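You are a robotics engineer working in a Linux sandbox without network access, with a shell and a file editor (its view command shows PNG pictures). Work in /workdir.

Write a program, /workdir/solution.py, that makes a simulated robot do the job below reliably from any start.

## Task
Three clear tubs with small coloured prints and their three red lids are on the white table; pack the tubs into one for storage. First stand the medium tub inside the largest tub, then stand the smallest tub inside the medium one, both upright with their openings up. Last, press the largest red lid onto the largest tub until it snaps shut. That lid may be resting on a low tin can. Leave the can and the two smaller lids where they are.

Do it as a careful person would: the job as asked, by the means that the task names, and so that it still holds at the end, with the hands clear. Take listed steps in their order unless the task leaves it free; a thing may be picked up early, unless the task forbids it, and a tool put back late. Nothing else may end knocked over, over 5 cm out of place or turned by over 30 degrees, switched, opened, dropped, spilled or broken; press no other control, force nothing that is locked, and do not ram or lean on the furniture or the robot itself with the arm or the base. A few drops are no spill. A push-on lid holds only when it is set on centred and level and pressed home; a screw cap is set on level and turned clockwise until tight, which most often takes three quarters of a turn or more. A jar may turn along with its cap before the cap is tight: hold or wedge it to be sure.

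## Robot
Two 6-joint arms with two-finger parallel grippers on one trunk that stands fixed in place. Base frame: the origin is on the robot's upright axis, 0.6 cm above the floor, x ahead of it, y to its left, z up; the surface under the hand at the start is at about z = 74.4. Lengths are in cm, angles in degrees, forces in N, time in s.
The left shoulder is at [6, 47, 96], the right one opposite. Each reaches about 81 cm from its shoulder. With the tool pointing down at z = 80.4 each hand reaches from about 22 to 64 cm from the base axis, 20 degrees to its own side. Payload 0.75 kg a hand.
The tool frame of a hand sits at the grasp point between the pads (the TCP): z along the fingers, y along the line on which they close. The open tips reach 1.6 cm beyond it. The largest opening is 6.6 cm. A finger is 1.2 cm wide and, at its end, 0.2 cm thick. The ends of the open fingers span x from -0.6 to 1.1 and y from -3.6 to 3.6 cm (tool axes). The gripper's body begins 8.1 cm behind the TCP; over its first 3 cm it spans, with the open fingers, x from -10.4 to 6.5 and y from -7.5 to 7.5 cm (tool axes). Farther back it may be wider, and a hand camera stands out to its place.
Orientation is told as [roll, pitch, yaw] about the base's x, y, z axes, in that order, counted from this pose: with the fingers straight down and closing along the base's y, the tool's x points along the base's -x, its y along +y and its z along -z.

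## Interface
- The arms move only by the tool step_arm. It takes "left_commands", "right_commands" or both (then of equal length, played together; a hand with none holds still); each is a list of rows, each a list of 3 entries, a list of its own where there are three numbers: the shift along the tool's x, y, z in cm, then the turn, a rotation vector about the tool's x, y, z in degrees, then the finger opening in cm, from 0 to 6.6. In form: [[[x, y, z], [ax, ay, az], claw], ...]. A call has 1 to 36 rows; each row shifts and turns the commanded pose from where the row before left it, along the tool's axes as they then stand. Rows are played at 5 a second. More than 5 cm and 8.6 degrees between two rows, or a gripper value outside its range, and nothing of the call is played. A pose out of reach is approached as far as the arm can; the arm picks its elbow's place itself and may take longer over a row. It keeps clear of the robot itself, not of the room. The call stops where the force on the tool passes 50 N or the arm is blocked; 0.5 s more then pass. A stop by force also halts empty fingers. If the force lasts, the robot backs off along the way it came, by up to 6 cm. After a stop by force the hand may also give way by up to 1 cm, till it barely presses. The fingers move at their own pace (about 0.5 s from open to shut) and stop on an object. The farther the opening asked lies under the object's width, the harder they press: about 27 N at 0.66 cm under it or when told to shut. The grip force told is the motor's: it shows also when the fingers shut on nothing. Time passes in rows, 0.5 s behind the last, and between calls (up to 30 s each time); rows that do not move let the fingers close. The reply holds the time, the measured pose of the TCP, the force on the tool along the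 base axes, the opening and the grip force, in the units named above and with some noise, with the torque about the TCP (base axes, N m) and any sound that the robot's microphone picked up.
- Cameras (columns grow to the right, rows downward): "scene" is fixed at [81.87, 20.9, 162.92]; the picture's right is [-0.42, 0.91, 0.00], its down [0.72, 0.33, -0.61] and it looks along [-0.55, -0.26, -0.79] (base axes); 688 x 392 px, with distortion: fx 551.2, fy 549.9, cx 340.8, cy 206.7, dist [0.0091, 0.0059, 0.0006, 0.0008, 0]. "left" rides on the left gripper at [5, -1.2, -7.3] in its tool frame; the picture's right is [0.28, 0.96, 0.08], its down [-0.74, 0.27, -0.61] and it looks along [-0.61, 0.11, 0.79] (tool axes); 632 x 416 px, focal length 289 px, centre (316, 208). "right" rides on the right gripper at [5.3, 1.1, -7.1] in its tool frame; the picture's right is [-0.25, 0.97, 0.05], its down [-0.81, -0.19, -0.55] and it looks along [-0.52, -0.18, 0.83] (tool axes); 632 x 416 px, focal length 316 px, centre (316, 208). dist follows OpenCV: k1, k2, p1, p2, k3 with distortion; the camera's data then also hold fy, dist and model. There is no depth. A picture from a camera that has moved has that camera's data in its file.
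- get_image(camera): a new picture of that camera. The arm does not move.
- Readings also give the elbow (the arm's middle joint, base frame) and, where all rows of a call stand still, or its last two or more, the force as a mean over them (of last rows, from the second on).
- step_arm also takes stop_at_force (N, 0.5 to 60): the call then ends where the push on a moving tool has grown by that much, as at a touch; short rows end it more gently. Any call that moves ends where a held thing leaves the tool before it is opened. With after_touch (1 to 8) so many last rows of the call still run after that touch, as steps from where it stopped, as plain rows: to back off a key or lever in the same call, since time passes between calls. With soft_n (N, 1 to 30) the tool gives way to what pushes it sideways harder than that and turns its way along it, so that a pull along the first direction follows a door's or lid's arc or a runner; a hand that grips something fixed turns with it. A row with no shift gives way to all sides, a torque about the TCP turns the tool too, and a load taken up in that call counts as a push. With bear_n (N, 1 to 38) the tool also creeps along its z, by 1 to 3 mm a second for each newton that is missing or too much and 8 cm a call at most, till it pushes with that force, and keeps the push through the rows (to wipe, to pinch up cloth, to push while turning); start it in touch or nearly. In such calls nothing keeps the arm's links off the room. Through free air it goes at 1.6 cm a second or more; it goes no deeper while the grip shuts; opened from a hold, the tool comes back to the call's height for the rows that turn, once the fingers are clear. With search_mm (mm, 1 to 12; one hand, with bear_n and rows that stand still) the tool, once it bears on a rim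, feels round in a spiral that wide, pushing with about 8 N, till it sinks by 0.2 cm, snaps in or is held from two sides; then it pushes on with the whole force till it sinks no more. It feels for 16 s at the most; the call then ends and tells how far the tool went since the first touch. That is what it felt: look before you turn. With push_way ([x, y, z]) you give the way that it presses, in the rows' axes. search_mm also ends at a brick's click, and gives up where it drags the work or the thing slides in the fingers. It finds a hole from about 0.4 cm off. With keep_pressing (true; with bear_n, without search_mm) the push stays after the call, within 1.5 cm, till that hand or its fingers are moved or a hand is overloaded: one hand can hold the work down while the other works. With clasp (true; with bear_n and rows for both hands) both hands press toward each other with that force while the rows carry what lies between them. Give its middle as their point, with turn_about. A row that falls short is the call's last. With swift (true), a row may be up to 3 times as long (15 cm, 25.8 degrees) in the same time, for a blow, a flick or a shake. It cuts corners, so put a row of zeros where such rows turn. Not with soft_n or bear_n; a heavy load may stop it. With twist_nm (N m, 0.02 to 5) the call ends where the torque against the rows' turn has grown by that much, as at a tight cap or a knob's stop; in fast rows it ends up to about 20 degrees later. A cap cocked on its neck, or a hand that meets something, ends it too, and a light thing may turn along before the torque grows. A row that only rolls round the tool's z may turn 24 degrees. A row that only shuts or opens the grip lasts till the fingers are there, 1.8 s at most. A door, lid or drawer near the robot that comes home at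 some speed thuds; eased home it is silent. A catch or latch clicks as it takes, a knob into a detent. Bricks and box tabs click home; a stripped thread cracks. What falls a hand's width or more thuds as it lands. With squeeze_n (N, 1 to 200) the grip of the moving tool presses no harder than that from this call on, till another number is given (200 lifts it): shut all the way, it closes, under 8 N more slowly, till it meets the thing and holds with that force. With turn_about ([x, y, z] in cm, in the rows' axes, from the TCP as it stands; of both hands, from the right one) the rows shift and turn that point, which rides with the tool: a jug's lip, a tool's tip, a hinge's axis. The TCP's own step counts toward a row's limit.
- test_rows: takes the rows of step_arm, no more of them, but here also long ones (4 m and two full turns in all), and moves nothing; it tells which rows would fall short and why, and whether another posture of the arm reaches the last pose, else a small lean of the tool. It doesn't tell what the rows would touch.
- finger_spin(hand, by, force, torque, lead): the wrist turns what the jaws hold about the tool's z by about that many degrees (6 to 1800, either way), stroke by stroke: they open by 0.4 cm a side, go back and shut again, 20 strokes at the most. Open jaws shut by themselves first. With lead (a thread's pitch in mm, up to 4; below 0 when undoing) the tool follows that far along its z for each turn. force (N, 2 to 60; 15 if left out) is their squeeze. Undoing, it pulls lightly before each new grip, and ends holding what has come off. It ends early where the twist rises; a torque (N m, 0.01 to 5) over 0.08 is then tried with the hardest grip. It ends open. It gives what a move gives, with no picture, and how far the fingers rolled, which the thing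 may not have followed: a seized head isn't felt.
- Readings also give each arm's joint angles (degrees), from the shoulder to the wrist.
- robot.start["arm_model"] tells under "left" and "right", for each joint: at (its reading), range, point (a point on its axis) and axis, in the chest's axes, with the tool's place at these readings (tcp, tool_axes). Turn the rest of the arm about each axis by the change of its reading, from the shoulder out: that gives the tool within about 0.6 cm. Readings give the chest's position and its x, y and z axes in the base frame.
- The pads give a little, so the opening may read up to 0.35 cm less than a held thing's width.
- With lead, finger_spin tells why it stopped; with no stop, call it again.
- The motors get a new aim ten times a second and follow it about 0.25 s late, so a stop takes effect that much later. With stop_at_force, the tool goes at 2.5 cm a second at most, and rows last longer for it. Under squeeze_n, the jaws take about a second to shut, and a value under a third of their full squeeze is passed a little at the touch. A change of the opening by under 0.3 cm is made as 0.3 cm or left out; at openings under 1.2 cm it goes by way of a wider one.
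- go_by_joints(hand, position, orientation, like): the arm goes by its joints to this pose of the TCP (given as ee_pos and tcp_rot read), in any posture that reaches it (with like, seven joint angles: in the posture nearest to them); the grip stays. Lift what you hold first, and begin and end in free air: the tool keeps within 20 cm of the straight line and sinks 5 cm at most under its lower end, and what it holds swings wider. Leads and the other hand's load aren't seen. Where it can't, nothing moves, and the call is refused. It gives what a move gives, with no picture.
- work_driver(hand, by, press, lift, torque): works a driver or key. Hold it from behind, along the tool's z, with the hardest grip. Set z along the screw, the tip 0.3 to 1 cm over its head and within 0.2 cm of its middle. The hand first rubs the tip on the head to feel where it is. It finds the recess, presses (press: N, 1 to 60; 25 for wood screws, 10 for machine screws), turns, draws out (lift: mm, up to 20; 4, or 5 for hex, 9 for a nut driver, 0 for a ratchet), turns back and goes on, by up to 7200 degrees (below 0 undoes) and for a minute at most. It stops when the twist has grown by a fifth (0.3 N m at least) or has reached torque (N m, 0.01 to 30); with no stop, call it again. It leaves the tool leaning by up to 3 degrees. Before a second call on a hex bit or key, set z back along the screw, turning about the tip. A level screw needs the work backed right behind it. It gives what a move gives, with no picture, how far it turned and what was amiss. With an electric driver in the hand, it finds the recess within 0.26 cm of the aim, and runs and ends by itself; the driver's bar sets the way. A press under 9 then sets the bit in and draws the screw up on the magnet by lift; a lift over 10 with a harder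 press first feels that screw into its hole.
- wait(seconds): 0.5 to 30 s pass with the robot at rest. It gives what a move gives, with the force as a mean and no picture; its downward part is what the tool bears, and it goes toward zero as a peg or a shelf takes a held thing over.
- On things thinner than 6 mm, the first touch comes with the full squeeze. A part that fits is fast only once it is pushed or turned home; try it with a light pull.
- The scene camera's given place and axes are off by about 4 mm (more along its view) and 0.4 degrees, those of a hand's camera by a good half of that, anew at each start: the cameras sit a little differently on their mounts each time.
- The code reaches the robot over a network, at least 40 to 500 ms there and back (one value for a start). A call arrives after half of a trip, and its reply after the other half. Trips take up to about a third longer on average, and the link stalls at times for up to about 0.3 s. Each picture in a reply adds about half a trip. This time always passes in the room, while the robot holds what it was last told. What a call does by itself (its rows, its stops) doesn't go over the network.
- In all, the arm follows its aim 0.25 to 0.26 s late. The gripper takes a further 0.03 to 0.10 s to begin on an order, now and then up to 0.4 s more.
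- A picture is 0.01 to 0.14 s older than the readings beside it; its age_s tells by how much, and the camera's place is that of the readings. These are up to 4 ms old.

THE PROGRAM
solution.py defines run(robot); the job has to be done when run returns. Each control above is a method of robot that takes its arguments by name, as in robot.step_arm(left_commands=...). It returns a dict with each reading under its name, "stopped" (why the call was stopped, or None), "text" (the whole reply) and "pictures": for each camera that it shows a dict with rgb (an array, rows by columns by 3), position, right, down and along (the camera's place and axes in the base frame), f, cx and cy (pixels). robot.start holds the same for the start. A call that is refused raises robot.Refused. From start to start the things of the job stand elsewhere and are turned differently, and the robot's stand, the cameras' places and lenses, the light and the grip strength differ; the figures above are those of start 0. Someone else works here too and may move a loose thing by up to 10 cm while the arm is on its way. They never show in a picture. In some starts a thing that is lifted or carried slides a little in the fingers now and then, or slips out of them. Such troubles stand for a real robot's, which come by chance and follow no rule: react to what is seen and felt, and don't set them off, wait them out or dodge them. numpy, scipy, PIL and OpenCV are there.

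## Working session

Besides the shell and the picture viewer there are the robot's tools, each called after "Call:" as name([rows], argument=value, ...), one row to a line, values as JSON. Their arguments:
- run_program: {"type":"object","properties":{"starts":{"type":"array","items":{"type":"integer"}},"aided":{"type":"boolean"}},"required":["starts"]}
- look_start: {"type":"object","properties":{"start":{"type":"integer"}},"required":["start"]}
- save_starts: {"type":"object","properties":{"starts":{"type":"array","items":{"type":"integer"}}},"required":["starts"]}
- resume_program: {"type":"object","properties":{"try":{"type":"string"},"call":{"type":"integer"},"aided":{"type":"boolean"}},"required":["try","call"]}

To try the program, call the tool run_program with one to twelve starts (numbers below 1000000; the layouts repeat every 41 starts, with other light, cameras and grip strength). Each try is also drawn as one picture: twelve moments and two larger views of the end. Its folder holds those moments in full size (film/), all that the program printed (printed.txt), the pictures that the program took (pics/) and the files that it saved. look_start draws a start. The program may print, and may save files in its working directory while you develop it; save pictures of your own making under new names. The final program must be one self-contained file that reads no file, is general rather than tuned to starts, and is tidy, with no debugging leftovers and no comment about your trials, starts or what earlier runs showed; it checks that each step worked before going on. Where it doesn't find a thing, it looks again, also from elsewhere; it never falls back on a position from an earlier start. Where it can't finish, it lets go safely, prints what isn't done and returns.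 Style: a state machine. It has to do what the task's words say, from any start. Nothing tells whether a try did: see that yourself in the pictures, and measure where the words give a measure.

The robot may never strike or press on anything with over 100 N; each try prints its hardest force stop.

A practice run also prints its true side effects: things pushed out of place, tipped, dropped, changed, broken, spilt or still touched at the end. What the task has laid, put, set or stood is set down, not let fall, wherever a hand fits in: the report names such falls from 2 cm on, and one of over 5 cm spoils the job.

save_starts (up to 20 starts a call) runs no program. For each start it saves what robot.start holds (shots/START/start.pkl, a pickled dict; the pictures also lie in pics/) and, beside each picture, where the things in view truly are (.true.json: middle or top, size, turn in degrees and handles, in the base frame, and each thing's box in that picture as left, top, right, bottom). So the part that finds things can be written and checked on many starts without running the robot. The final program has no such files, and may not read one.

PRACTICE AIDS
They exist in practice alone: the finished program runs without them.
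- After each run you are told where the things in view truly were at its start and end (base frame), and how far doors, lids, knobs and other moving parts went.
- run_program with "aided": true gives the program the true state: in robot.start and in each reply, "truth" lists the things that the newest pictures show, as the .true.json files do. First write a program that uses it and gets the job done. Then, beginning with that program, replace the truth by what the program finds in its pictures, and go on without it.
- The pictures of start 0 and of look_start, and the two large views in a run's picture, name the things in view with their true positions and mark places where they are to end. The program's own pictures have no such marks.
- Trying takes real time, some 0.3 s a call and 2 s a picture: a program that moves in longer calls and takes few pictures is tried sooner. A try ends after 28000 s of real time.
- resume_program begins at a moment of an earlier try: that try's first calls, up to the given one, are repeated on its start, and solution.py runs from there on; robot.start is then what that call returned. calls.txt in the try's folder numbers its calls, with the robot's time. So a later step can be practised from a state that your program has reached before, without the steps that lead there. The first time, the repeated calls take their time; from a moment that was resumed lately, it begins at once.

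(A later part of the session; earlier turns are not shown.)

```bash
cd /workdir; wc -l src/*.py; cat src/p1_base.py; cat src/p2_vision.py
```

```text
  125 src/p1_base.py
  360 src/p2_vision.py
   98 src/p3_room.py
  271 src/p4_arm.py
  219 src/p5_plan.py
  441 src/p6_job.py
 1514 total
"""Nest three clear tubs and snap the largest red lid onto the largest tub.

Lengths are in cm, angles in degrees and forces in N, in the robot's base frame.
The file runs from geometry over vision, the arm and the planner to the state machine (class Job).
"""
from typing import NamedTuple

import cv2
import numpy as np
from scipy import ndimage as ndi
from scipy.optimize import least_squares
from scipy.spatial.transform import Rotation as Rot

# ------------------------------------------------------------------------------------------------
# Things and geometry
# ------------------------------------------------------------------------------------------------

UP = np.array([0.0, 0.0, 1.0])
TABLE = 75.0  # rough height at which searches begin; the hand cameras measure every working height
TALL = 25.0   # how high a bystander on the table is taken to be at the most


class Kind(NamedTuple):
    """A round thing, described by the rim on which the fingers pinch it."""
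    name: str
    radius: float   # of the rim's middle line
    height: float   # of the rim above the thing's foot
    bite: float     # how far below the rim the fingertips grip
    opening: float  # of the fingers while they come down


LARGE = Kind("large tub", 5.63, 6.7, 1.0, 3.0)
MEDIUM = Kind("medium tub", 4.68, 5.5, 0.95, 3.0)
SMALL = Kind("small tub", 3.53, 4.3, 0.95, 3.0)
LID = Kind("large lid", 5.68, 1.0, 0.5, 5.0)
CAN = Kind("can", 4.0, 3.8, 0.0, 0.0)
TUBS = (LARGE, MEDIUM, SMALL)
FLOOR = 0.3                                            # thickness of a tub's bottom
LID_OUTLINE = ((6.05, -1.0), (6.0, -0.15), (5.85, 0))  # radius and height of the lid's edges
LID_RESTING = 0.8                                      # top of a loose, seated lid above the tub's rim


class Disc(NamedTuple):
    """Where a rim lies: its centre and the unit vector of its axis."""
    centre: np.ndarray
    axis: np.ndarray = UP

    def moved(self, shift):
        return Disc(self.centre + shift, self.axis)

    def raised(self, height):
        return self.moved(height * self.axis)

    def levelled(self):
        """The disc without such tilt as may be an error of measurement."""
        return self if angle(self.axis, UP) > 11 else Disc(self.centre)

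    def resembles(self, other):
        return norm((self.centre - other.centre) * [1, 1, 2]) < 4 and angle(self.axis, other.axis) < 11


class Pose(NamedTuple):
    """Place and axes (as columns) of a tool; both may carry leading batch dimensions."""
    place: np.ndarray
    axes: np.ndarray

    def moved(self, shift):
        return Pose(self.place + shift, self.axes)

    def backed(self, distance):
        return self.moved(-distance * self.axes[..., 2])

    def to_tool(self, disc):
        return Disc((disc.centre - self.place) @ self.axes, disc.axis @ self.axes)

    def to_base(self, disc):
        return Disc(self.place + self.axes @ disc.centre, self.axes @ disc.axis)


def norm(vectors):
    return np.linalg.norm(vectors, axis=-1)


def unit(vectors):
    return vectors / np.maximum(norm(vectors), 1e-9)[..., None]


def apart(a, b):
    """Distance between places as seen from above."""
    return norm(a[..., :2] - b[..., :2])


def angle(a, b):
    return np.degrees(np.arccos(np.clip(a @ b, -1, 1)))


def wrap(degrees):
    return (degrees + 180) % 360 - 180


def turn(order, *angles):
    return Rot.from_euler(order, np.stack(np.broadcast_arrays(*angles), -1), degrees=True).as_matrix()


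def swing(a, b):
    """The smallest rotation that takes the unit vector a to b."""
    return Rot.from_rotvec(unit(np.cross(a, b)) * angle(a, b), degrees=True).as_matrix()


def spokes(count, axis=UP):
    """Unit vectors all round an axis, or round each of many."""
    a = np.arange(count)[:, None] * 2 * np.pi / count
    u = unit(np.cross([0, 1, 0], axis))
    return np.cos(a) * u[..., None, :] + np.sin(a) * np.cross(axis, u)[..., None, :]


def span(half, step):
    n = int(round(half / step))
    return np.arange(-n, n + 1) * step


def lattice(*ranges):
    return np.stack(np.meshgrid(*ranges, indexing="ij"), -1).reshape(-1, len(ranges))


# ------------------------------------------------------------------------------------------------
# Vision
# ------------------------------------------------------------------------------------------------

class View:
    """A picture with the camera that took it."""

    def __init__(self, picture, shift=0.0):
        self.rgb = np.ascontiguousarray(picture["rgb"], np.uint8)
        self.eye = np.array(picture["position"], float) + shift
        self.axes = Rot.from_matrix(np.array([picture[k] for k in ("right", "down", "along")]).T).as_matrix()
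        self.focal = np.array([picture["f"], picture.get("fy", picture["f"])], float)
        self.middle = np.array([picture["cx"], picture["cy"]], float)
        self.distortion = np.array(picture.get("dist", np.zeros(5)), float)

    def project(self, points):
        local = (points - self.eye) @ self.axes
        flat = local[..., :2] / np.maximum(local[..., 2:], 1e-3)
        if self.distortion.any():
            k1, k2, p1, p2, k3 = self.distortion
            x, y = np.clip(flat[..., 0], -1.2, 1.2), np.clip(flat[..., 1], -1.2, 1.2)
            rr = np.minimum(x * x + y * y, 1.5)
            flat = flat * (1 + rr * (k1 + rr * (k2 + rr * k3)))[..., None] + np.stack(
                [2 * p1 * x * y + p2 * (rr + 2 * x * x), 2 * p2 * x * y + p1 * (rr + 2 * y * y)], -1)
        return flat * self.focal + self.middle

    def rays(self, pixels):
        flat = ((pixels - self.middle) / self.focal).reshape(-1, 1, 2)
        flat = cv2.undistortPoints(flat, np.eye(3), self.distortion)[:, 0]
        return np.c_[flat, np.ones(len(flat))] @ self.axes.T

    def hits(self, rays, disc):
        """Where rays meet the plane of a disc, counted from its centre."""
        depth = ((disc.centre - self.eye) @ disc.axis) / np.minimum(rays @ disc.axis, -1e-3)
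        return self.eye + rays * depth[:, None] - disc.centre

    def read(self, image, points):
        return sample(image, self.project(points))


class Lead(NamedTuple):
    """A place at which a picture from afar suggests a thing."""
    score: float
    kind: Kind
    centre: np.ndarray


def sample(image, pixels):
    """Image values at fractional pixels; zero outside the picture."""
    rows = np.clip(pixels, -9, 9999).astype(np.float32).reshape(-1, pixels.shape[-2], 2)
    parts = [cv2.remap(image, rows[i:i + 30000], None, cv2.INTER_LINEAR) for i in range(0, len(rows), 30000)]
    return np.concatenate(parts).reshape(pixels.shape[:-1] + image.shape[2:])


def blur(image, sigma):
    return cv2.GaussianBlur(image.astype(np.float32), (0, 0), sigma)


def grow(mask, size):
    return cv2.dilate(mask.astype(np.uint8), np.ones((size, size))) > 0


def across(tangents):
    return unit(tangents)[..., ::-1] * [-1, 1]


def camera_shift(view, pose):
    """How far a hand's camera sits from its given place (tool axes), by the outline of the open fingers."""
    edges = (([0.745, 3.565, 1.6], [-0.205, -0.42, 1], -np.linspace(0.25, 2.2, 8)),
             ([0.745, 3.3, 1.6], [-0.96, 0, 0], np.linspace(0.2, 0.8, 6)),
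             ([-0.215, 3.3, 1.6], [-0.357, 0.098, -1], np.linspace(0.25, 2.2, 8)))
    points = np.concatenate([start + np.outer(steps, way) for start, way, steps in edges])
    ways = np.concatenate([np.tile(way, (len(steps), 1)) for _, way, steps in edges])
    points = pose.place + np.r_[points, points * [1, -1, 1]] @ pose.axes.T
    ways = np.r_[ways, ways * [-1, 1, -1]] @ pose.axes.T
    light = blur(view.rgb.max(2), 1.0)
    out = across(view.project(points + 0.01 * ways) - view.project(points))
    shifts = lattice(span(0.7, 0.07), span(0.7, 0.07), span(1.2, 0.15)) @ view.axes.T
    pixels = view.project(points - shifts[:, None])
    contrast = np.log((sample(light, pixels + 3 * out) + 5) / (sample(light, pixels - 3 * out) + 5))
    shift = shifts[np.clip(contrast, -0.5, 0.5).mean(1).argmax()]
    line = view.project(points - shift)[:, None] + span(4, 0.1)[:, None] * out[:, None]
    rise = sample(light, line + 0.7 * out[:, None]) - sample(light, line - 0.7 * out[:, None])
    found = line[np.arange(len(line)), rise.argmax(1)]
    fit = least_squares(lambda s: ((view.project(points - s) - found) * out).sum(1), shift,
                        loss="soft_l1", f_scale=0.5)
    trace('camera shift', fit.x @ pose.axes, np.median(abs(fit.fun)))
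    return fit.x @ pose.axes if np.median(abs(fit.fun)) < 0.8 else np.zeros(3)


class Leeway(NamedTuple):
    """How far a thing may be from where it is expected: sideways, in height and in tilt."""
    reach: float
    depth: float
    tilt: float
    aslant: bool = False  # whether a lid may also be leaning on something


class RimFinder:
    """Finds a tub's rim in a close view, as a thin bright ring."""
    LEAST_ARC = 120  # that should be in sight

    def __init__(self, view, kind, guess):
        self.view, self.guess = view, guess
        self.scale = view.focal[0] / norm(guess.centre - view.eye)  # pixels per cm
        self.edges = np.array([[kind.radius, 0.0]])
        light = blur(view.rgb[..., 1], 1.5)
        self.light = (light > 0.5 * np.percentile(light, 88)).astype(np.float32)
        self.prepare()

    def prepare(self):
        grey = np.log(self.view.rgb.mean(2) + 20)
        self.clear = cv2.erode(self.light, np.ones((9, 9)), borderValue=0)
        self.images = blur(grey, max(0.8, 0.09 * self.scale)), blur(grey, max(0.7, 0.05 * self.scale))

    def outline(self, centres, axes, ways):
        return centres + ways * self.edges[0, 0]

    def evidence(self, points, ways, fine):
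        """How strongly the picture shows the outline at these points (1 is plain), and whether they are in sight."""
        flank = max(0.3, 2.5 / self.scale)
        pixels = [self.view.project(points + k * flank * ways) for k in (-1, 0, 1)]
        inner, crest, outer = (sample(self.images[fine], p) for p in pixels)
        seen = sample(self.clear, pixels[0]) * sample(self.clear, pixels[2])
        return (2 * crest - inner - outer - 0.6 * abs(inner - outer)) * seen / 0.04, seen

    def votes(self, centres, axes):
        ways = spokes(48, axes)
        return np.tanh(self.evidence(self.outline(centres[:, None], axes[:, None], ways), ways, 0)[0]).clip(-0.2, 1).mean(1)

    def fit(self, rays, weights, start, leeway, pivot):
        """The disc whose edges the rays graze, drawn to the guess's height at the pivot and to its axis."""
        def disc_of(x):
            return Disc(x[:3], unit(np.r_[x[3:], 1]))

        def misses(x):
            return np.min([norm(self.view.hits(rays, disc_of(x).raised(h))) - r for r, h in self.edges], 0)

        def residuals(x):
            miss = weights * misses(x) / 0.04
            return np.r_[0.55 * np.sign(miss) * np.sqrt(np.log1p(miss ** 2)),
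                         (x[:3] - pivot) @ disc_of(x).axis / (0.4 * leeway.depth),
                         (x[3:] - self.guess.axis[:2] / self.guess.axis[2]) / np.radians(0.5 * leeway.tilt)]

        x = least_squares(residuals, np.r_[start.centre, start.axis[:2] / start.axis[2]], x_scale=[1, 1, 1, 0.2, 0.2],
                          ftol=1e-4).x
        return disc_of(x), abs(misses(x))

    def refine(self, disc, leeway, pivot):
        """The share of the outline in sight that the picture bears out, and the disc fitted to it."""
        for half in (0.45, 0.3, 0.2, 0.15):
            ways, steps = spokes(180, disc.axis)[:, None], span(half, 0.015)
            points = self.outline(*disc, ways) + steps[:, None] * ways
            strength, seen = self.evidence(points, ways, 1)
            strength = ndi.gaussian_filter1d(np.clip(strength, -1, 10), 2, axis=0, mode="wrap")
            best, strength, seen = strength.argmax(1), strength.max(1), seen[:, len(steps) // 2] > 0.9
            good = (best > 0) & (best < len(steps) - 1) & (strength > 0.1) & (seen | (half > 0.25))
            if good.sum() < 18:
                return 0.0, disc
            weights = np.sqrt(np.clip(strength[good], 0, 1))
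            disc, misses = self.fit(points[good, best[good]] - self.view.eye, weights, disc, leeway, pivot)
        return weights[misses < 0.06].sum() / max(seen.sum(), self.LEAST_ARC / 2), disc

    def find(self, centres, axes, leeway, pivot):
        """The score and the disc that the best of these candidates lead to."""
        parts = np.array_split(np.arange(len(centres)), len(centres) // 4000 + 1)
        votes = np.concatenate([self.votes(centres[part], axes[part]) for part in parts])
        found, least = [], 0.6 * votes.max()
        while len(found) < 5 and votes.max() > max(least, 0.03):
            best = votes.argmax()
            score, disc = self.refine(Disc(centres[best], axes[best]), leeway, pivot)
            stray = np.hypot((disc.centre - pivot) @ disc.axis / leeway.depth, angle(disc.axis, self.guess.axis) / leeway.tilt)
            found.append((score - 0.1 * stray ** 2, disc))
            trace('   cand', disc.centre - self.guess.centre, np.degrees(disc.axis - self.guess.axis)[:2], 'score', score, 'stray', stray, 'vote', votes[best])
            votes[(norm(centres - centres[best]) < 0.6) & (norm(axes - axes[best]) < 0.15)] = 0
            if found[-1][0] > 0.88:
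                break
        trace('   found', max([f[0] for f in found], default=0))
        return best_match(found)


class LidFinder(RimFinder):
    """Finds the large lid in a close view, as a step from red to something light."""
    LEAST_ARC = 70

    def prepare(self):
        redness, red = redness_of(self.view)
        self.edges = np.array(LID_OUTLINE)
        red = ~grow(~grow(red, 13), 13)  # closed over glints
        self.clear = cv2.erode(self.light * ~red, np.ones((3, 3)), borderValue=0)
        self.reddish = grow(red, int(0.5 * self.scale) + 1).astype(np.float32)
        green = self.view.rgb[..., 1]
        self.images = (blur(self.reddish * (1 - self.clear), 0.1 * self.scale),
                       blur(redness - green, 0.03 * self.scale) / (0.25 * np.percentile(green, 88)))

    def outline(self, centres, axes, ways):
        wall_in_sight = ((self.view.eye - centres) * ways).sum(-1) > self.edges[0, 0] + 0.5
        edge = np.where(wall_in_sight[..., None], self.edges[0], self.edges[1])
        return centres + ways * edge[..., :1] + axes * edge[..., 1:]

    def evidence(self, points, ways, fine):
        flank = 0.06 if fine else 0.2
        inner, outer = (sample(self.images[fine], self.view.project(points + k * ways)) for k in (-flank, flank))
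        seen = (sample(self.clear, self.view.project(points + 0.35 * ways))
                * sample(self.reddish, self.view.project(points - 0.3 * ways)))
        return (inner - outer) * seen, seen

    def find_aslant(self):
        """The score and the disc of a lid that leans on something, fitted to the red outlines from all sides."""
        view, guess, leeway, discs = self.view, self.guess, Leeway(6.0, 6.0, 45.0), []
        for rays in red_outlines(view, 1500):
            centre, radius, _ = fit_circle(view.hits(rays, guess))
            centre = view.eye + (guess.centre + centre - view.eye) * self.edges[0, 0] / radius
            discs += [self.fit(rays, 0.2, Disc(centre, unit(guess.axis + 0.3 * way)), leeway, guess.centre)[0]
                      for way in spokes(4)]
        found = [self.refine(disc, leeway, guess.centre) for disc in discs if norm(disc.centre - guess.centre) < 7]
        return best_match([(score - angle(disc.axis, guess.axis) / 300, disc) for score, disc in found if score > 0.75])


def best_match(matches):
    return max(matches, key=lambda match: match[0], default=(0, None))


def finder(view, kind, guess):
    return (LidFinder if kind is LID else RimFinder)(view, kind, guess)


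def see(view, kind, guess, leeway):
    """The disc of a thing that lies near the guess, or None."""
    sight = (guess.centre - view.eye) / abs(guess.centre - view.eye)[2]
    steps = lattice(span(leeway.reach, 0.15), span(leeway.reach, 0.15), span(leeway.depth, min(0.4, leeway.depth / 2)))
    centres = guess.centre + steps * [1, 1, 0] + steps[:, 2:] * sight
    search = finder(view, kind, guess)
    score, disc = search.find(centres, np.broadcast_to(guess.axis, centres.shape), leeway, guess.centre)
    if kind is LID and leeway.aslant and score < 0.8:
        score, disc = best_match([(score, disc), search.find_aslant()])
    return disc if score > 0.5 else None


def see_held(view, kind, guess, pinch):
    """The disc of a thing that may have turned a little about the point at which it is pinched, or None."""
    leeway = Leeway(0.0, 0.5 * kind.bite, 11.0 if kind is LID else 8.0)
    tilts = span(1.5 * leeway.tilt, 1.5)
    turns = Rot.from_rotvec(lattice(tilts, tilts, span(12, 1.0)), degrees=True)
    centres, axes = pinch + turns.apply(guess.centre - pinch), turns.apply(guess.axis)
    score, disc = finder(view, kind, guess).find(centres, axes, leeway, pinch)
    return disc if score > 0.5 else None


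def redness_of(view):
    """How much redder than the picture's light parts each pixel is, and a mask of the plainly red ones."""
    image = blur(view.rgb, 1.0)
    light = image[image[..., 1] >= np.percentile(image[..., 1], 85)]
    redness = image[..., 0] - image[..., 1] * np.median((light[:, 0] + 1) / (light[:, 1] + 1))
    return redness, ((redness > 0.14 * (image[..., 0] + image[..., 1] + 10)) & (redness > 15)).astype(np.uint8)


def convex(mask):
    """The mask with each patch filled out to its convex hull."""
    filled = np.zeros_like(mask)
    for contour in cv2.findContours(mask, cv2.RETR_EXTERNAL, cv2.CHAIN_APPROX_SIMPLE)[0]:
        cv2.fillConvexPoly(filled, cv2.convexHull(contour), 1)
    return filled


def red_outlines(view, least_area):
    """For each red patch, the rays along those parts of its outline that lie against something light."""
    redness, red = redness_of(view)
    green = blur(view.rgb[..., 1], 1.0)
    steps = span(4, 0.25) - 0.5
    for contour in cv2.findContours(convex(red), cv2.RETR_EXTERNAL, cv2.CHAIN_APPROX_NONE)[0]:
        if cv2.contourArea(contour) < least_area:
            continue
        line = ndi.gaussian_filter1d(contour[:, 0].astype(float), 2, axis=0, mode="wrap")
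        out = across(np.roll(line, -2, 0) - np.roll(line, 2, 0))
        out *= np.sign(((line - line.mean(0)) * out).sum())
        profile = sample(redness, line[:, None] + steps[:, None] * out[:, None])
        fall = profile[:, 0] - profile[:, -1]
        offset = steps[0] + 0.25 * ((profile - profile[:, -1:]).sum(1) / np.maximum(fall, 1) - 0.5)
        good = (sample(green, line + 5 * out) > 0.45 * np.percentile(green, 90)) & (abs(offset) < 3) & (fall > 12)
        if good.sum() > 20:
            yield view.rays((line + offset[:, None] * out)[good])


def fit_circle(points):
    """Centre, radius and typical miss of the circle through points that lie in a nearly level plane."""
    weights = np.ones(len(points))
    for _ in range(6):
        terms = np.c_[2 * points[:, :2], np.ones(len(points))]
        x, y, rest = np.linalg.lstsq(terms * weights[:, None], norm(points[:, :2]) ** 2 * weights, rcond=None)[0]
        centre, radius = np.array([x, y, 0]), np.sqrt(max(rest + x * x + y * y, 1e-6))
        misses = abs(apart(points, centre) - radius)
        weights = 1 / (1 + (misses / (2 * np.median(misses) + 0.03)) ** 2)
    return centre, radius, np.median(misses)


def lid_leads(view):
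    """Red discs of about the large lid's size, lying level or leaning on something."""
    level = Disc((TABLE + 3.5) * UP)
    slants = [unit(UP + slope * way) for slope in (0.3, 0.5, 0.7, 0.95, 1.3) for way in spokes(16)]
    for rays in red_outlines(view, 150):
        centre, radius, miss = fit_circle(view.hits(rays, level))
        centre += level.centre
        yield Lead(1.6 - 0.9 * abs(radius - 6.35) - 1.5 * miss, LID, centre)
        circles = [fit_circle(view.hits(rays, Disc(centre, axis)) @ swing(UP, axis)) for axis in slants]
        yield Lead(max(1.3 - 0.9 * abs(radius - 6.25) - 5 * miss for _, radius, miss in circles), LID, centre)


def tub_leads(view, table=None):
    """Places where a ring of small dark prints lies under a thin bright rim, on a plain light ground."""
    smooth, ground = blur(view.rgb, 0.9), cv2.medianBlur(view.rgb, 15).astype(np.float32)
    white = np.median(ground[ground.mean(2) >= np.percentile(ground.mean(2), 60)], 0)
    tone = (ground / white).mean(2)
    plain = ((tone > 0.42) & (np.ptp(ground / white, axis=2) < 0.2 * tone)).astype(np.float32)
    dip = (1 - smooth / (ground + 1)).max(2)
    _, labels, boxes, _ = cv2.connectedComponentsWithStats(((dip > 0.1) | (plain == 0)).astype(np.uint8))
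    bulky = boxes[:, 2:4].max(1) > 28
    bulky[labels[(smooth / white).max(2) < 0.42]] = True
    bulky[0] = False
    prints = np.clip((dip - 0.035) / 0.12, 0, 1) * ~grow(bulky[labels], 7)
    smear = blur(prints, 1.0)
    grey = blur(np.log(view.rgb.mean(2) + 20), 0.6)
    beside = np.maximum(grey, np.log(blur(cv2.medianBlur(view.rgb, 9).mean(2), 1.0) + 20) - 0.02)
    grain = max(np.median(abs(grey - blur(grey, 2))[plain > 0]), 1e-3)
    feet = lattice(np.arange(-25.0, 90), np.arange(-130.0, 130), [TABLE])
    feet = feet[apart(feet, view.eye) < 1.7 * (view.eye[2] - TABLE), None]
    area = grow(plain, 15) & (table is None or grow(table.outline, 41))
    feet = feet[view.read(area.astype(np.float32), feet + 2 * UP)[:, 0] > 0]
    if not len(feet):
        return
    ring, nudges = spokes(32), lattice(span(0.4, 0.2), span(0.4, 0.2), [0])
    behind = np.clip(0.5 + 2.5 * ((feet - view.eye) / abs(feet - view.eye)[..., 2:])[:, 0] @ ring.T, 0, 1)

    def all_round(values):
        return np.sqrt(values.reshape(len(values), 4, -1).mean(2)).mean(1)

    for kind in TUBS:
        radius, rise = kind.radius, kind.height * UP
        on_wall = all_round(np.mean([view.read(smear, feet + ring * radius * (0.895 + 0.08 * t) + rise * t)
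                                     for t in (0.4, 0.6)], 0))
        around = view.project(feet + ring * (radius + 1.27) + rise * behind[..., None])
        off_wall = all_round(sample(smear, around))
        best = np.argsort(0.7 * off_wall - on_wall)[:800]
        inside = view.project(feet[best] + ring * radius * 0.6 + rise / 2)
        tint = np.log((np.median(sample(smooth, around[best]), 1) + 10) / (np.median(sample(smooth, inside), 1) + 10))
        centres = feet[best] + nudges + rise
        rim = view.project(centres[:, :, None] + spokes(64) * (radius + 0.07))
        out = 2 * across(np.roll(rim, 1, 2) - np.roll(rim, -1, 2))
        a, b = (sample(grey, rim) - sample(beside, rim + side * out) for side in (1, -1))
        crest = (np.tanh((a + b - 0.5 * abs(a - b)) / (8 * grain)) * sample(plain, rim) * (abs(a - b) < 0.25)).mean(2)
        pick = np.arange(len(best)), crest.argmax(1)
        scores = (crest[pick] - 0.39 * np.median(crest, 1) + on_wall[best] - 0.84 * off_wall[best]
                  - 0.12 * np.sqrt(sample(prints, rim[pick]).mean(1)) + 0.3 * sample(plain, inside).mean(1)
                  - 0.37 * np.minimum(abs(tint.mean(1)), 0.3) - np.minimum(np.ptp(tint, axis=1), 0.1))
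        for _ in range(6):
            centre = centres[pick][scores.argmax()]
            yield Lead(scores.max(), kind, centre)
            scores[apart(centres[pick], centre) < 4] = -9
```

```bash
cd /workdir; cat src/p3_room.py; cat dev/ll.py
```

```text
# ------------------------------------------------------------------------------------------------
# The room
# ------------------------------------------------------------------------------------------------

class Ground(NamedTuple):
    """Masks of a picture: the table's outline, what is low or bare, and what is too dark to tell."""
    outline: np.ndarray
    low: np.ndarray
    dark: np.ndarray


def find_ground(view):
    """Grow the table from around the red lids over everything that is smooth and light; None without a lid."""
    image = blur(view.rgb, 1.5) + 8
    light = np.log(image.mean(2))
    tint = np.dstack([np.log(image[..., 2] / image[..., :2].mean(2)), np.log(image[..., 0] / image[..., 1])])
    red = cv2.morphologyEx(convex(redness_of(view)[1]), cv2.MORPH_OPEN, np.ones((9, 9)))
    bright = light > np.percentile(light, 85) - 0.8
    edges = ((ndi.gaussian_gradient_magnitude(light, 1.0) > 0.02)
             | (ndi.gaussian_gradient_magnitude(tint[..., 0], 2.0) > 0.005))
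    labels, count = ndi.label(~grow(edges | ~bright, 5))
    votes = np.bincount(labels[grow(red, 61) & ~grow(red, 21)], minlength=count + 1)
    votes[0] = 0
    if votes.max() < 100:
        return None
    colour = np.median(tint[labels == votes.argmax()], 0)
    table = np.isin(labels, [i for i in np.flatnonzero(votes > 0.15 * votes.max())
                             if norm(np.median(tint[labels == i], 0) - colour) < 0.025])
    weight = blur(table, 20)[..., None] + 1e-3
    expected = (blur(tint * table[..., None], 20) + 1e-3 * colour) / weight
    unlike = norm(blur(tint - expected, 1.0))
    outline = np.zeros(light.shape, np.uint8)
    cv2.fillConvexPoly(outline, cv2.convexHull(cv2.findNonZero(grow(table, 9).astype(np.uint8))), 1)
    dark = grow(~grow(bright | (unlike > 0.25), 5), 11)
    foreign = grow(~grow((unlike < 0.028) | table | dark | grow(red, 15), 7), 7)
    foreign = ~grow(~grow(foreign, 15), 15) & ~table
    return Ground(outline > 0, ~foreign & ~dark, dark)


class Room:
    """What the arms have to keep clear of: the robot's own platform, and whatever stands tall on the table."""
    CELL = 1.5
    CORNER = np.array([-30.0, -141.0, TABLE])
    SHAPE = (92, 189, 32)
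    PLATFORM = np.array([[-25.0, -61.0, 70.0], [17.5, 60.5, 83.5]])

    def __init__(self):
        self.cells = self.CORNER + self.CELL * np.moveaxis(np.indices(self.SHAPE), 0, -1)
        self.bare = np.zeros(self.SHAPE[:2], bool)
        self.covered = np.zeros(self.SHAPE[:2], bool)
        self.possible = self.cells[..., 2] <= TABLE + TALL
        self.to_solid = self.to_unseen = np.full(self.SHAPE, 99.0)

    def carve(self, view, ground):
        """Things stand on the table, so a column is empty from the lowest cell up that shows bare table."""
        outline, low, dark = (view.read(mask.astype(np.float32), self.cells) > 0.5 for mask in ground)
        empty = np.logical_or.accumulate(outline & low, axis=2)
        self.possible &= ~empty
        self.bare |= empty[..., 0]
        self.covered |= (outline & ~low & ~dark)[..., 0]

    def measure(self, places):
        """Work out the distances to what is tall, which the things of the job are not."""
        tall = self.possible & self.possible[..., 6:7]
        for kind, disc in places.items():
            tall &= apart(self.cells, disc.centre) > kind.radius + 2
        self.to_solid, self.to_unseen = (
            ndi.distance_transform_edt(~cells, self.CELL) if cells.any() else np.full(self.SHAPE, 99.0)
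            for cells in (tall & self.covered[..., None], tall))

    def look_up(self, field, points):
        index = np.moveaxis((points - self.CORNER) / self.CELL, -1, 0)
        return ndi.map_coordinates(field, index[:field.ndim], order=1, mode="nearest")

    def to_platform(self, points):
        return norm(points - np.clip(points, *self.PLATFORM))

    def crowding(self, points, radii):
        """A cost that grows as a set of balls (last axis) nears anything tall, unseen or of the robot."""
        solid, unseen, platform = ((distance - radii).min(-1) for distance in (
            self.look_up(self.to_solid, points), self.look_up(self.to_unseen, points), self.to_platform(points)))
        return (shortfall(solid, 8, 3) + 0.5 * np.minimum(shortfall(unseen, 3, 5), 1.5)
                + shortfall(platform, 4, 2) + np.where(platform < 0.5, np.inf, 0))

    def free_spots(self, radius, taken):
        """Places on the bare table with room for a thing of this radius."""
        spots = self.cells[::2, ::2, 0].reshape(-1, 3)
        good = self.look_up(ndi.distance_transform_edt(self.bare, self.CELL), spots) > radius + 3
        for centre in taken:
            good &= apart(spots, centre) > radius + 11
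        return spots[good]


def shortfall(value, wanted, scale):
    """A cost of zero from the wanted value up, and of one at a scale below it."""
    return (np.maximum(wanted - value, 0) / scale) ** 2


from c4 import *
def show(tag,v,t):
    L=list(lid_leads(v))
    for a,b in zip(L[::2],L[1::2]):
        e=apart(a.centre,np.array(t['centre'])) if t else 99
        if b.score>0.6 and b.score>a.score or a.score>.7 and e>5: print(tag,a.centre[:2].round(),'level %.2f lean %.2f err %.0f'%(a.score,b.score,e),t and t['tilt'])
if sys.argv[1]=='s':
    for s in range(120):
        d,T=load(s); t=T.get('large lid') or load(s%41)[1].get('large lid')
        show(s,View(d['pictures']['scene']),t)
else:
    R,V=recs('038_start135')
    for n in range(52,98): show(n,V[n],dict(centre=[57.3,4.5,79],tilt=36))
```

```bash
cd /workdir; cat src/p6_job.py
```

```text
# ------------------------------------------------------------------------------------------------
# The job
# ------------------------------------------------------------------------------------------------

PARKED = np.array([0.0, 24, 32, 0, 0, 0])  # station: drawn in, and higher than anything on the table
NESTED = {MEDIUM: FLOOR + MEDIUM.height - LARGE.height,  # where each rim ends, counted from the large tub's
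          SMALL: 2 * FLOOR + SMALL.height - LARGE.height,
          LID: LID_RESTING}
ROUGH = Leeway(4.5, 1.6, 8.0, aslant=True)  # for a thing that was last seen from elsewhere
WIDE = Leeway(3.0, 1.4, 4.0)                # ... from a hand's width away
NEAR = Leeway(1.8, 0.9, 4.0, aslant=True)   # ... from a little farther off
CLOSE = Leeway(1.0, 0.4, 2.0)               # ... from almost here
STILL = Leeway(0.3, 0.25, 1.5)              # ... a moment ago
INSET = 1.3  # the fingers shut so far inside the lid's rim, over the can, where they cannot tip the lid
HOOKING = (  # the lid's slant, how far it lies beyond its seat, and how far above it
    (SLANT, 0.75, 0.5), (SLANT, 0.65, -0.3), (SLANT, -0.05, -0.4), (5.0, -0.2, -0.4))
PRESSES = (Hand.push_home, Hand.seek, Hand.push_home)  # tried in turn before the lid is laid anew
PATIENCE = 30  # setbacks after which the job is given up


class Job:
    """The state machine. Each state is a method that returns the next one; a Setback leads to recover > plan.

    begin > survey (> search) > plan (> scout) > approach > grasp > carry, and from there
      with a tub:          nest (> peer) > inspect > plan
      with the lid:        lay_lid > press > finish
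      for the other hand:  put_down > plan
    """

    def __init__(self, robot):
        self.link = Link(robot)
        self.hands = [Hand(self.link, side) for side in ("left", "right")]
        self.room = Room()
        self.places = {}  # kind: where it was last seen lying
        self.nested = {}  # kind: how far off centre it stands in the large tub
        self.planner = Planner(self.hands, self.room, self.places)
        self.todo = [MEDIUM, SMALL, LID]
        self.leads, self.doubts = [], []
        self.hand = self.hands[0]          # the one at work
        self.mishap = self.hand.pose.place  # where that hand was when something last went wrong
        self.transfer = self.hold = self.source = None
        self.mouth = None                  # the large tub's rim as seen from right above
        self.beside = self.glimpse = None  # a pose that shows this rim past the load, and the rim as seen from there
        self.table_measured = self.may_be_inside = False
        self.presses = []  # the ways of pressing that are still to be tried on the laid lid

    def run(self):
        state, setbacks = self.begin, 0
        while state:
            trace('STATE', state.__name__, self.link.reply['time'])
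            try:
                state = state()
            except (Setback, self.link.robot.Refused) as setback:
                print(f"{state.__name__}: {setback}")
                trace('SETBACK', state.__name__, str(setback))
                setbacks += 1
                state = self.recover if setbacks < PATIENCE else self.give_up if setbacks < PATIENCE + 3 else None
        self.report()

    def report(self):
        steps = {MEDIUM: "the medium tub is not in the large one", SMALL: "the small tub is not in the medium one",
                 LID: "the large lid is not snapped on"}
        print("Not done: " + "; ".join(steps[kind] for kind in self.todo) if self.todo
              else "Done: the tubs are nested and the lid is snapped on.")

    @property
    def kind(self):
        return self.todo[0]

    # -- moving and looking --

    def travel(self, hand, station, load=SPREAD):
        route = self.planner.route(hand, hand.station, station, load)
        trace('  route', len(route), station)
        hand.follow(route)

    def park(self, but=None):
        for hand in self.hands:
            if hand is not but and stride(hand.station, PARKED) > 1:
                self.travel(hand, PARKED)

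    def reach_out(self, hand, station):
        """Bring an empty hand to a station with its fingers open, the other hand being out of the way."""
        self.park(but=hand)
        self.hand, hand.opening = hand, FINGERS_OPEN
        self.travel(hand, station)

    def point_at(self, disc):
        """Bring the better hand to look at a disc, ready to touch its centre; gives the hold and yaw for that."""
        for hold, yaw in self.planner.pointings(disc)[:4]:
            station = hold.hand.station_for(hold.viewing(hold.pose(disc, yaw), STANDOFF))
            self.park(but=hold.hand)
            if hold.hand.accepts([station]):
                self.reach_out(hold.hand, station)
                return hold, yaw
        raise Setback("no hand gets there")

    def look(self, kind, leeway, view=None):
        """Measure a thing anew, and give it as it seems to the hand at work. Inner tubs stand in for the large one."""
        hand, view, known = self.hand, view or self.hand.view(), self.places.pop(kind)
        if leeway is ROUGH:
            known = known.levelled()
            leeway = leeway._replace(depth=4.5 if kind is LID else leeway.depth + (not self.table_measured))
        guess = hand.seeming(known)
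        disc = see(view, kind, guess, leeway)
        for inner, offset in self.nested.items():
            if kind is LARGE and disc is None:
                rim = see(view, inner, guess.raised(NESTED[inner]).moved(offset), leeway)
                disc = rim and rim.raised(-NESTED[inner]).moved(-offset)
                trace('  INNER', inner.name, disc is not None)
        if disc is None or hand.actual(disc).centre[2] < self.planner.table - 0.8:
            self.doubts.append((kind, known.centre))
            self.planner.shun(hand.pose)
            raise Setback(f"the {kind.name} is not seen where it was")
        if kind is not LID:
            hand.vertical = unit(hand.vertical + 3 * disc.axis)
        self.places[kind] = hand.actual(disc)
        trace('  saw', kind.name, disc.centre, np.degrees(disc.axis[:2]), TRUE(kind))
        return disc

    def stands_inside(self, kind, view):
        """Whether a tub stands level and at its full depth in the large one, as just measured in the same view."""
        middle = self.hand.seeming(self.places[LARGE]).raised(NESTED[kind])
        disc = see(view, kind, middle, Leeway(LARGE.radius - kind.radius, 0.5, 4.0))
        trace('  inside', kind.name, None if disc is None else (disc.centre - middle.centre, angle(disc.axis, middle.axis)), TRUE(kind))
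        if disc:
            self.nested[kind] = (disc.centre - middle.centre) * [1, 1, 0]
        return disc is not None

    def check_hold(self, view=None):
        """Make sure that the thing is still between the fingers, and measure how it lies there now."""
        if self.hand.reading("width") < 0.1:
            raise Setback(f"the {self.kind.name} is not in the fingers")
        pose, planned = self.hand.pose, self.transfer.hold
        disc = see_held(view or self.hand.view(), self.kind, pose.to_base(planned.disc), pose.place + pose.axes @ planned.pinch)
        trace('  held', None if disc is None else (pose.to_tool(disc).centre - planned.disc.centre, np.degrees(pose.to_tool(disc).axis - planned.disc.axis)), TRUE(self.kind))
        if disc is not None:
            self.hold = planned._replace(disc=pose.to_tool(disc))

    def seated(self):
        """The tool's pose when the held thing is in its place in or on the large tub."""
        pose = self.hold.pose(self.mouth.raised(SIGHT), self.transfer.place_yaw)
        return pose.moved((NESTED[self.kind] - SIGHT) * UP)

    def let_go(self, opening, rest):
        """Open the fingers a little and draw them up off the rim. What clings to them is stood down and shaken off."""
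        hand, kind, low = self.hand, self.kind, self.hand.pose
        fall = np.clip((low.to_base(self.hold.disc).centre - rest.centre) @ rest.axis, 0, 1.2)
        standing = low.moved((fall + 0.3) * (0.4 * self.hold.inward(low) - UP))
        hand.grip(opening)
        self.hold = None
        for _ in range(5):
            lying = see(hand.view(), kind, rest, Leeway(1.2, 0.8, 6.0)) or rest
            hand.glide(low.moved(1.5 * UP), 0.2, touching=True)
            view = hand.view()
            trace('  stays', lying.centre - rest.centre, see(view, kind, lying, STILL) and 1, 'follows', see(view, kind, lying.moved(1.5 * UP), Leeway(0.8, 0.7, 10.0)) is not None, TRUE(kind))
            if see(view, kind, lying, STILL) or not see(view, kind, lying.moved(1.5 * UP), Leeway(0.8, 0.7, 10.0)):
                break
            hand.glide(standing, 0.2, touching=True)
            hand.wriggle()
        hand.glide(low.moved(3 * UP), 0.3)

    def set_down(self, disc, yaw):
        """Lower the held thing from above a disc onto it, and let go."""
        self.hand.glide(self.hold.pose(disc.raised(0.5), yaw), 0.3, touching=True)
        self.places[self.kind] = self.hand.actual(disc)
        self.let_go(2.0, disc)

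    def get_clear(self):
        """Set back what the hand at work still holds, and raise it off the things."""
        hand = self.hand
        for each in self.hands:
            if not each.anchored:
                each.anchor()
        if self.hold and hand.reading("width") > 0.1:
            kind, yaw = self.kind, self.transfer.pick_yaw
            hand.glide(hand.pose.moved(self.planner.hover(kind, hand.pose.to_base(self.hold.disc))), 0.3)
            above = self.hold.pose(self.source, yaw).moved(self.planner.lift(kind, self.source))
            self.travel(hand, hand.station_for(above), self.hold.balls(kind))
            self.check_hold()
            self.set_down(self.source, yaw)
        self.hold = None
        if hand.pose.place[2] < TABLE + 14:
            hand.grip(max(hand.opening, 1.5))
            hand.glide(hand.pose.moved(5 * UP), 0.3)

    def adopt_leads(self):
        """Give each missing thing its best lead that no other thing takes; tells whether the next step can start."""
        def worth(lead):
            return lead.score - 0.25 * sum(k is lead.kind and apart(c, lead.centre) < 3 for k, c in self.doubts)

        for lead in sorted(self.leads, key=worth, reverse=True):
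            wanted = lead.kind in (LARGE, *self.todo) and lead.kind not in self.places and worth(lead) > 0.7
            if wanted and all(LID in (kind, lead.kind) or apart(disc.centre, lead.centre) > kind.radius + 2
                              for kind, disc in self.places.items()):
                self.places[lead.kind] = Disc(lead.centre + (self.planner.table - TABLE) * UP)
                trace('  lead', lead.kind.name, lead.centre, worth(lead), TRUE(lead.kind))
        self.room.measure(self.places)
        return LARGE in self.places and self.kind in self.places

    # -- states --

    def begin(self):
        self.get_clear()
        return self.survey

    def survey(self):
        """Look at the whole table with the arms out of the way."""
        self.park()
        pictures = [self.link.picture("scene")] + [self.link.robot.start["pictures"]["scene"]] * (not self.leads)
        self.leads = []
        for view in map(View, pictures):
            ground = find_ground(view)
            if ground:
                self.room.carve(view, ground)
            self.leads += [*tub_leads(view, ground), *lid_leads(view)]
        return self.plan if self.adopt_leads() else self.search

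    def search(self):
        """Look for what the fixed camera does not show from high over the table, with the hands' cameras."""
        def remoteness(lookout):
            hand, station = lookout
            pose = hand.pose_at(hand.joints_at(station))
            return apart(pose.place - 15 * pose.axes[:, 0], self.mishap)

        lookouts = [(hand, np.array([bearing * np.sign(hand.shoulder[1]), out, 32, 0, 0, 0]))
                    for hand in self.hands for bearing in (-60, -25, 10, 45, 80, 115) for out in (24, 42)]
        for hand, station in sorted(lookouts, key=remoteness):
            self.reach_out(hand, station)
            view = hand.view()
            self.leads += [*tub_leads(view), *lid_leads(view)]
            if self.adopt_leads():
                return self.plan
        self.doubts.clear()
        self.may_be_inside = self.kind is not LID
        raise Setback(f"the {(self.kind if LARGE in self.places else LARGE).name} is nowhere to be seen")

    def plan(self):
        """Choose the hand, the hold and the goal for the next thing."""
        kind, planner = self.kind, self.planner
        if kind not in self.places or LARGE not in self.places:
            return self.peer if self.may_be_inside and LARGE in self.places else self.survey
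        if self.presses:
            return self.press
        source, goal = self.places[kind].levelled(), Disc(self.places[LARGE].centre).raised(NESTED[kind])
        options = [] if LARGE in planner.around(source) else planner.transfers(kind, source, goal, True)
        if not options or options[0].cost > 4:
            taken = [lead.centre for lead in self.leads if lead.kind is LID] + [d.centre for d in self.places.values()]
            options = sorted(options + planner.relays(kind, source, goal, taken), key=lambda o: o.cost)
        for option in options[:6]:
            hold, pick = option.hold, option.hold.pose(source, option.pick_yaw)
            self.park(but=hold.hand)
            trace('  option', hold.hand.side, option.cost, hold.lean, hold.disc.centre, hold.hand.station_for(pick), option.goal.centre)
            if hold.hand.accepts([hold.hand.station_for(pose) for pose in (hold.viewing(pick, STANDOFF), pick.moved(-0.5 * UP))]):
                self.transfer = option
                return self.scout if option.goal is goal else self.approach
        del self.places[kind]
        self.doubts.append((kind, source.centre))
        raise Setback(f"no hand can bring the {kind.name} to the large tub")

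    def scout(self):
        """Measure the large tub with the empty hand from the very pose in which the load will hide it.

        The hand's true axes are some degrees off their readings, so only a look from that pose is exact.
        """
        kind, hold, yaw = self.kind, self.transfer.hold, self.transfer.place_yaw
        hand = hold.hand
        self.reach_out(hand, hand.station_for(hold.viewing(hold.pose(self.transfer.goal, yaw), STANDOFF)))
        rim = self.look(LARGE, ROUGH)
        if apart(self.places[LARGE].centre, self.transfer.goal.centre) > 3.5:
            raise Setback("the large tub stands elsewhere than planned for")
        slant = SLANT * (kind is LID)
        hand.glide(hold.slanted(hold.pose(rim.raised(SIGHT + 1.5), yaw), slant))
        rim = self.look(LARGE, NEAR)
        hand.glide(hold.slanted(hold.pose(rim.raised(SIGHT), yaw), slant), 0.4)
        view = hand.view()
        self.mouth = self.look(LARGE, CLOSE, view)
        for inner in self.nested:
            self.stands_inside(inner, view)
        self.beside = hold.aside(hold.pose(self.mouth, yaw).moved(self.planner.hover(kind, self.mouth)), peek(kind))
        hand.glide(self.beside)
        self.glimpse = self.look(LARGE, WIDE)
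        return self.approach

    def approach(self):
        """Come down over the thing's rim, looking again at each stage."""
        kind, hold, yaw = self.kind, self.transfer.hold, self.transfer.pick_yaw
        hand = hold.hand
        self.reach_out(hand, hand.station_for(hold.viewing(hold.pose(self.transfer.source, yaw), STANDOFF)))
        disc = self.look(kind, ROUGH)
        if not self.places[kind].resembles(self.transfer.source):
            raise Setback(f"the {kind.name} lies otherwise than planned for")
        hand.glide(hold.viewing(hold.pose(disc.raised(2), yaw), 4))
        disc = self.look(kind, NEAR)
        hand.opening = kind.opening
        hand.glide(hold.pose(disc.raised(SIGHT), yaw), 0.4)
        self.source = self.look(kind, CLOSE)
        return self.grasp

    def grasp(self):
        """Pinch the rim and lift the thing."""
        kind, hand = self.kind, self.hand
        above = self.transfer.hold.pose(self.source.raised(SIGHT), self.transfer.pick_yaw)
        pose = above.moved(-SIGHT * self.places[kind].levelled().axis)
        if kind is LID:
            if LARGE not in self.planner.around(self.source):
                pose = pose.moved(INSET * self.transfer.hold.side * pose.axes[:, 1])
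            hand.glide(pose.moved(-0.2 * UP), 0.15, touching=True)
            hand.relax()
            trace('  touch', hand.pose.place - pose.place)
        else:
            self.planner.table, self.table_measured = self.places[kind].centre[2] - kind.height, True
            hand.glide(pose, 0.25, touching=True)
        if hand.pose.place[2] > pose.place[2] + 0.6:
            raise Setback(f"the fingers do not get down over the {kind.name}")
        hand.grip(0.0)
        if not 0.1 < hand.reading("width") < 1.2:
            raise Setback(f"the fingers missed the rim of the {kind.name}")
        self.hold = self.transfer.hold
        del self.places[kind]
        hand.glide(pose.moved(self.planner.lift(kind, self.source)), 0.5)
        self.check_hold()
        return self.carry

    def carry(self):
        """Take the thing to beside the large tub and see that this has stayed put, or to over its spot on the table."""
        kind, hand, hold, goal = self.kind, self.hand, self.hold, self.transfer.goal
        if LARGE not in self.planner.around(goal):
            above = hold.pose(goal, self.transfer.place_yaw).moved(self.planner.hover(kind, goal))
            self.travel(hand, hand.station_for(above), hold.balls(kind))
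            return self.put_down
        self.may_be_inside = kind is not LID
        self.travel(hand, hand.station_for(self.beside), hold.balls(kind))
        view = hand.view()
        self.check_hold(view)
        shift = apart(self.look(LARGE, NEAR, view).centre, self.glimpse.centre)
        trace('  SHIFT', shift)
        if shift > 0.6:
            raise Setback("the large tub has moved")
        return self.lay_lid if kind is LID else self.nest

    def put_down(self):
        """Set the thing down where it can be taken again."""
        self.check_hold()
        self.set_down(Disc(self.transfer.goal.centre, self.hand.vertical), self.transfer.place_yaw)
        return self.plan

    def nest(self):
        """Lower the tub into the large one, off centre by the room that the outer finger needs."""
        kind, hand = self.kind, self.hand
        offset = self.nested.get(MEDIUM, np.zeros(3))
        rims = {LARGE: self.mouth} | {k: self.mouth.raised(NESTED[k]).moved(offset) for k in self.nested}
        entry = kind.height + 1.5 - NESTED[kind]
        hand.glide(self.seated().moved(offset + entry * UP), 0.5)
        self.check_hold()
        low = self.seated().moved(offset)
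        shift = self.hold.berth(kind, low, rims)
        low = low.moved(shift * [1, 1, 0])
        hand.settle(low.moved((entry - 0.7) * UP), 0.3, 2)
        hand.glide(low.moved((shift[2] + 1.8) * UP), 0.3, touching=True)
        hand.glide(low.moved(shift[2] * UP), 0.2, touching=True)
        trace('  low', hand.pose.place - low.place - shift[2] * UP, self.check_hold(), TRUE(LARGE))
        self.let_go(1.0, self.mouth.raised(NESTED[kind]).moved(offset))
        hand.opening = FINGERS_OPEN
        hand.glide(self.transfer.hold.viewing(hand.pose, 6))
        return self.inspect

    def peer(self):
        """Bring a camera over the large tub, in which a tub that is lost from sight may have ended."""
        self.may_be_inside = False
        self.point_at(Disc(self.places[LARGE].centre))
        return self.inspect

    def inspect(self):
        """See that the tub stands level on the bottom of the one around it."""
        view = self.hand.view()
        self.look(LARGE, WIDE if self.may_be_inside else ROUGH, view)
        if not self.stands_inside(self.kind, view):
            self.planner.shun(self.hand.pose)
            raise Setback(f"the {self.kind.name} is not seen inside the large tub")
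        self.may_be_inside = False
        self.todo.pop(0)
        return self.plan

    def lay_lid(self):
        """Hook the slanted lid's far edge over the rim, which centres it, and lower it like a hinged one."""
        hand = self.hand
        hand.glide(self.hold.slanted(self.seated(), SLANT).moved(1.5 * (UP + self.hold.inward(hand.pose))), 0.4)
        self.check_hold()
        self.link.snapped, self.presses = False, list(PRESSES)
        self.places[LARGE] = hand.actual(self.mouth)
        self.places[LID] = self.places[LARGE].raised(LID_RESTING)
        seated = self.seated()
        inward = unit((seated.axes @ (self.hold.disc.centre - self.hold.pinch)) * [1, 1, 0])
        for slant, beyond, height in HOOKING:
            pose = self.hold.slanted(seated, slant).moved(beyond * inward + height * UP)
            hand.glide(pose, 0.1, touching=True)
            trace('  HOOK', slant, beyond, (hand.pose.place - pose.place) @ np.array([inward, np.cross(UP, inward), UP]).T, inward, hand.view() and TRUE(LID), TRUE(LARGE))
        self.let_go(1.8, self.mouth.raised(LID_RESTING).moved(-0.3 * inward))
        trace('  LAID', hand.view() and TRUE(LID), TRUE(LARGE))
        return self.press

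    def press(self):
        """Push the lid's middle down with shut fingers until it snaps."""
        hold, yaw = self.point_at(Disc(self.places[LID].centre))
        hand, lid = self.hand, self.look(LID, ROUGH)
        centre, axis = self.places[LID]
        on_tub = apart(centre, self.places[LARGE].centre) < 4 or centre[2] > self.planner.table + LARGE.height - 0.5
        if not on_tub or angle(axis, UP) > 13:
            self.presses.clear()
            raise Setback("the lid does not lie flat on the tub")
        self.places[LARGE] = self.places[LID].raised(-LID_RESTING)
        push = self.presses.pop(0)
        hand.glide(hold.viewing(hold.pose(lid.raised(2), yaw), 4))
        lid = self.look(LID, NEAR)
        hand.opening = 0.0
        hand.glide(hold.pose(lid.raised(1.5), yaw), 0.4)
        hand.glide(hold.pose(lid.raised(-LID.bite), yaw), 0.2, touching=True)
        push(hand)
        trace('  AFTER', hand.view() and TRUE(LID), TRUE(LARGE), int(self.link.snapped))
        if not self.link.snapped:
            raise Setback("the lid does not snap")
        self.todo.pop(0)
        return self.finish

    def finish(self):
        self.park()

    def recover(self):
        """Get the hand clear and start the step afresh."""
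        self.mishap = self.hand.pose.place
        self.get_clear()
        return self.plan

    def give_up(self):
        self.get_clear()
        return self.finish


def run(robot):
    Job(robot).run()
```

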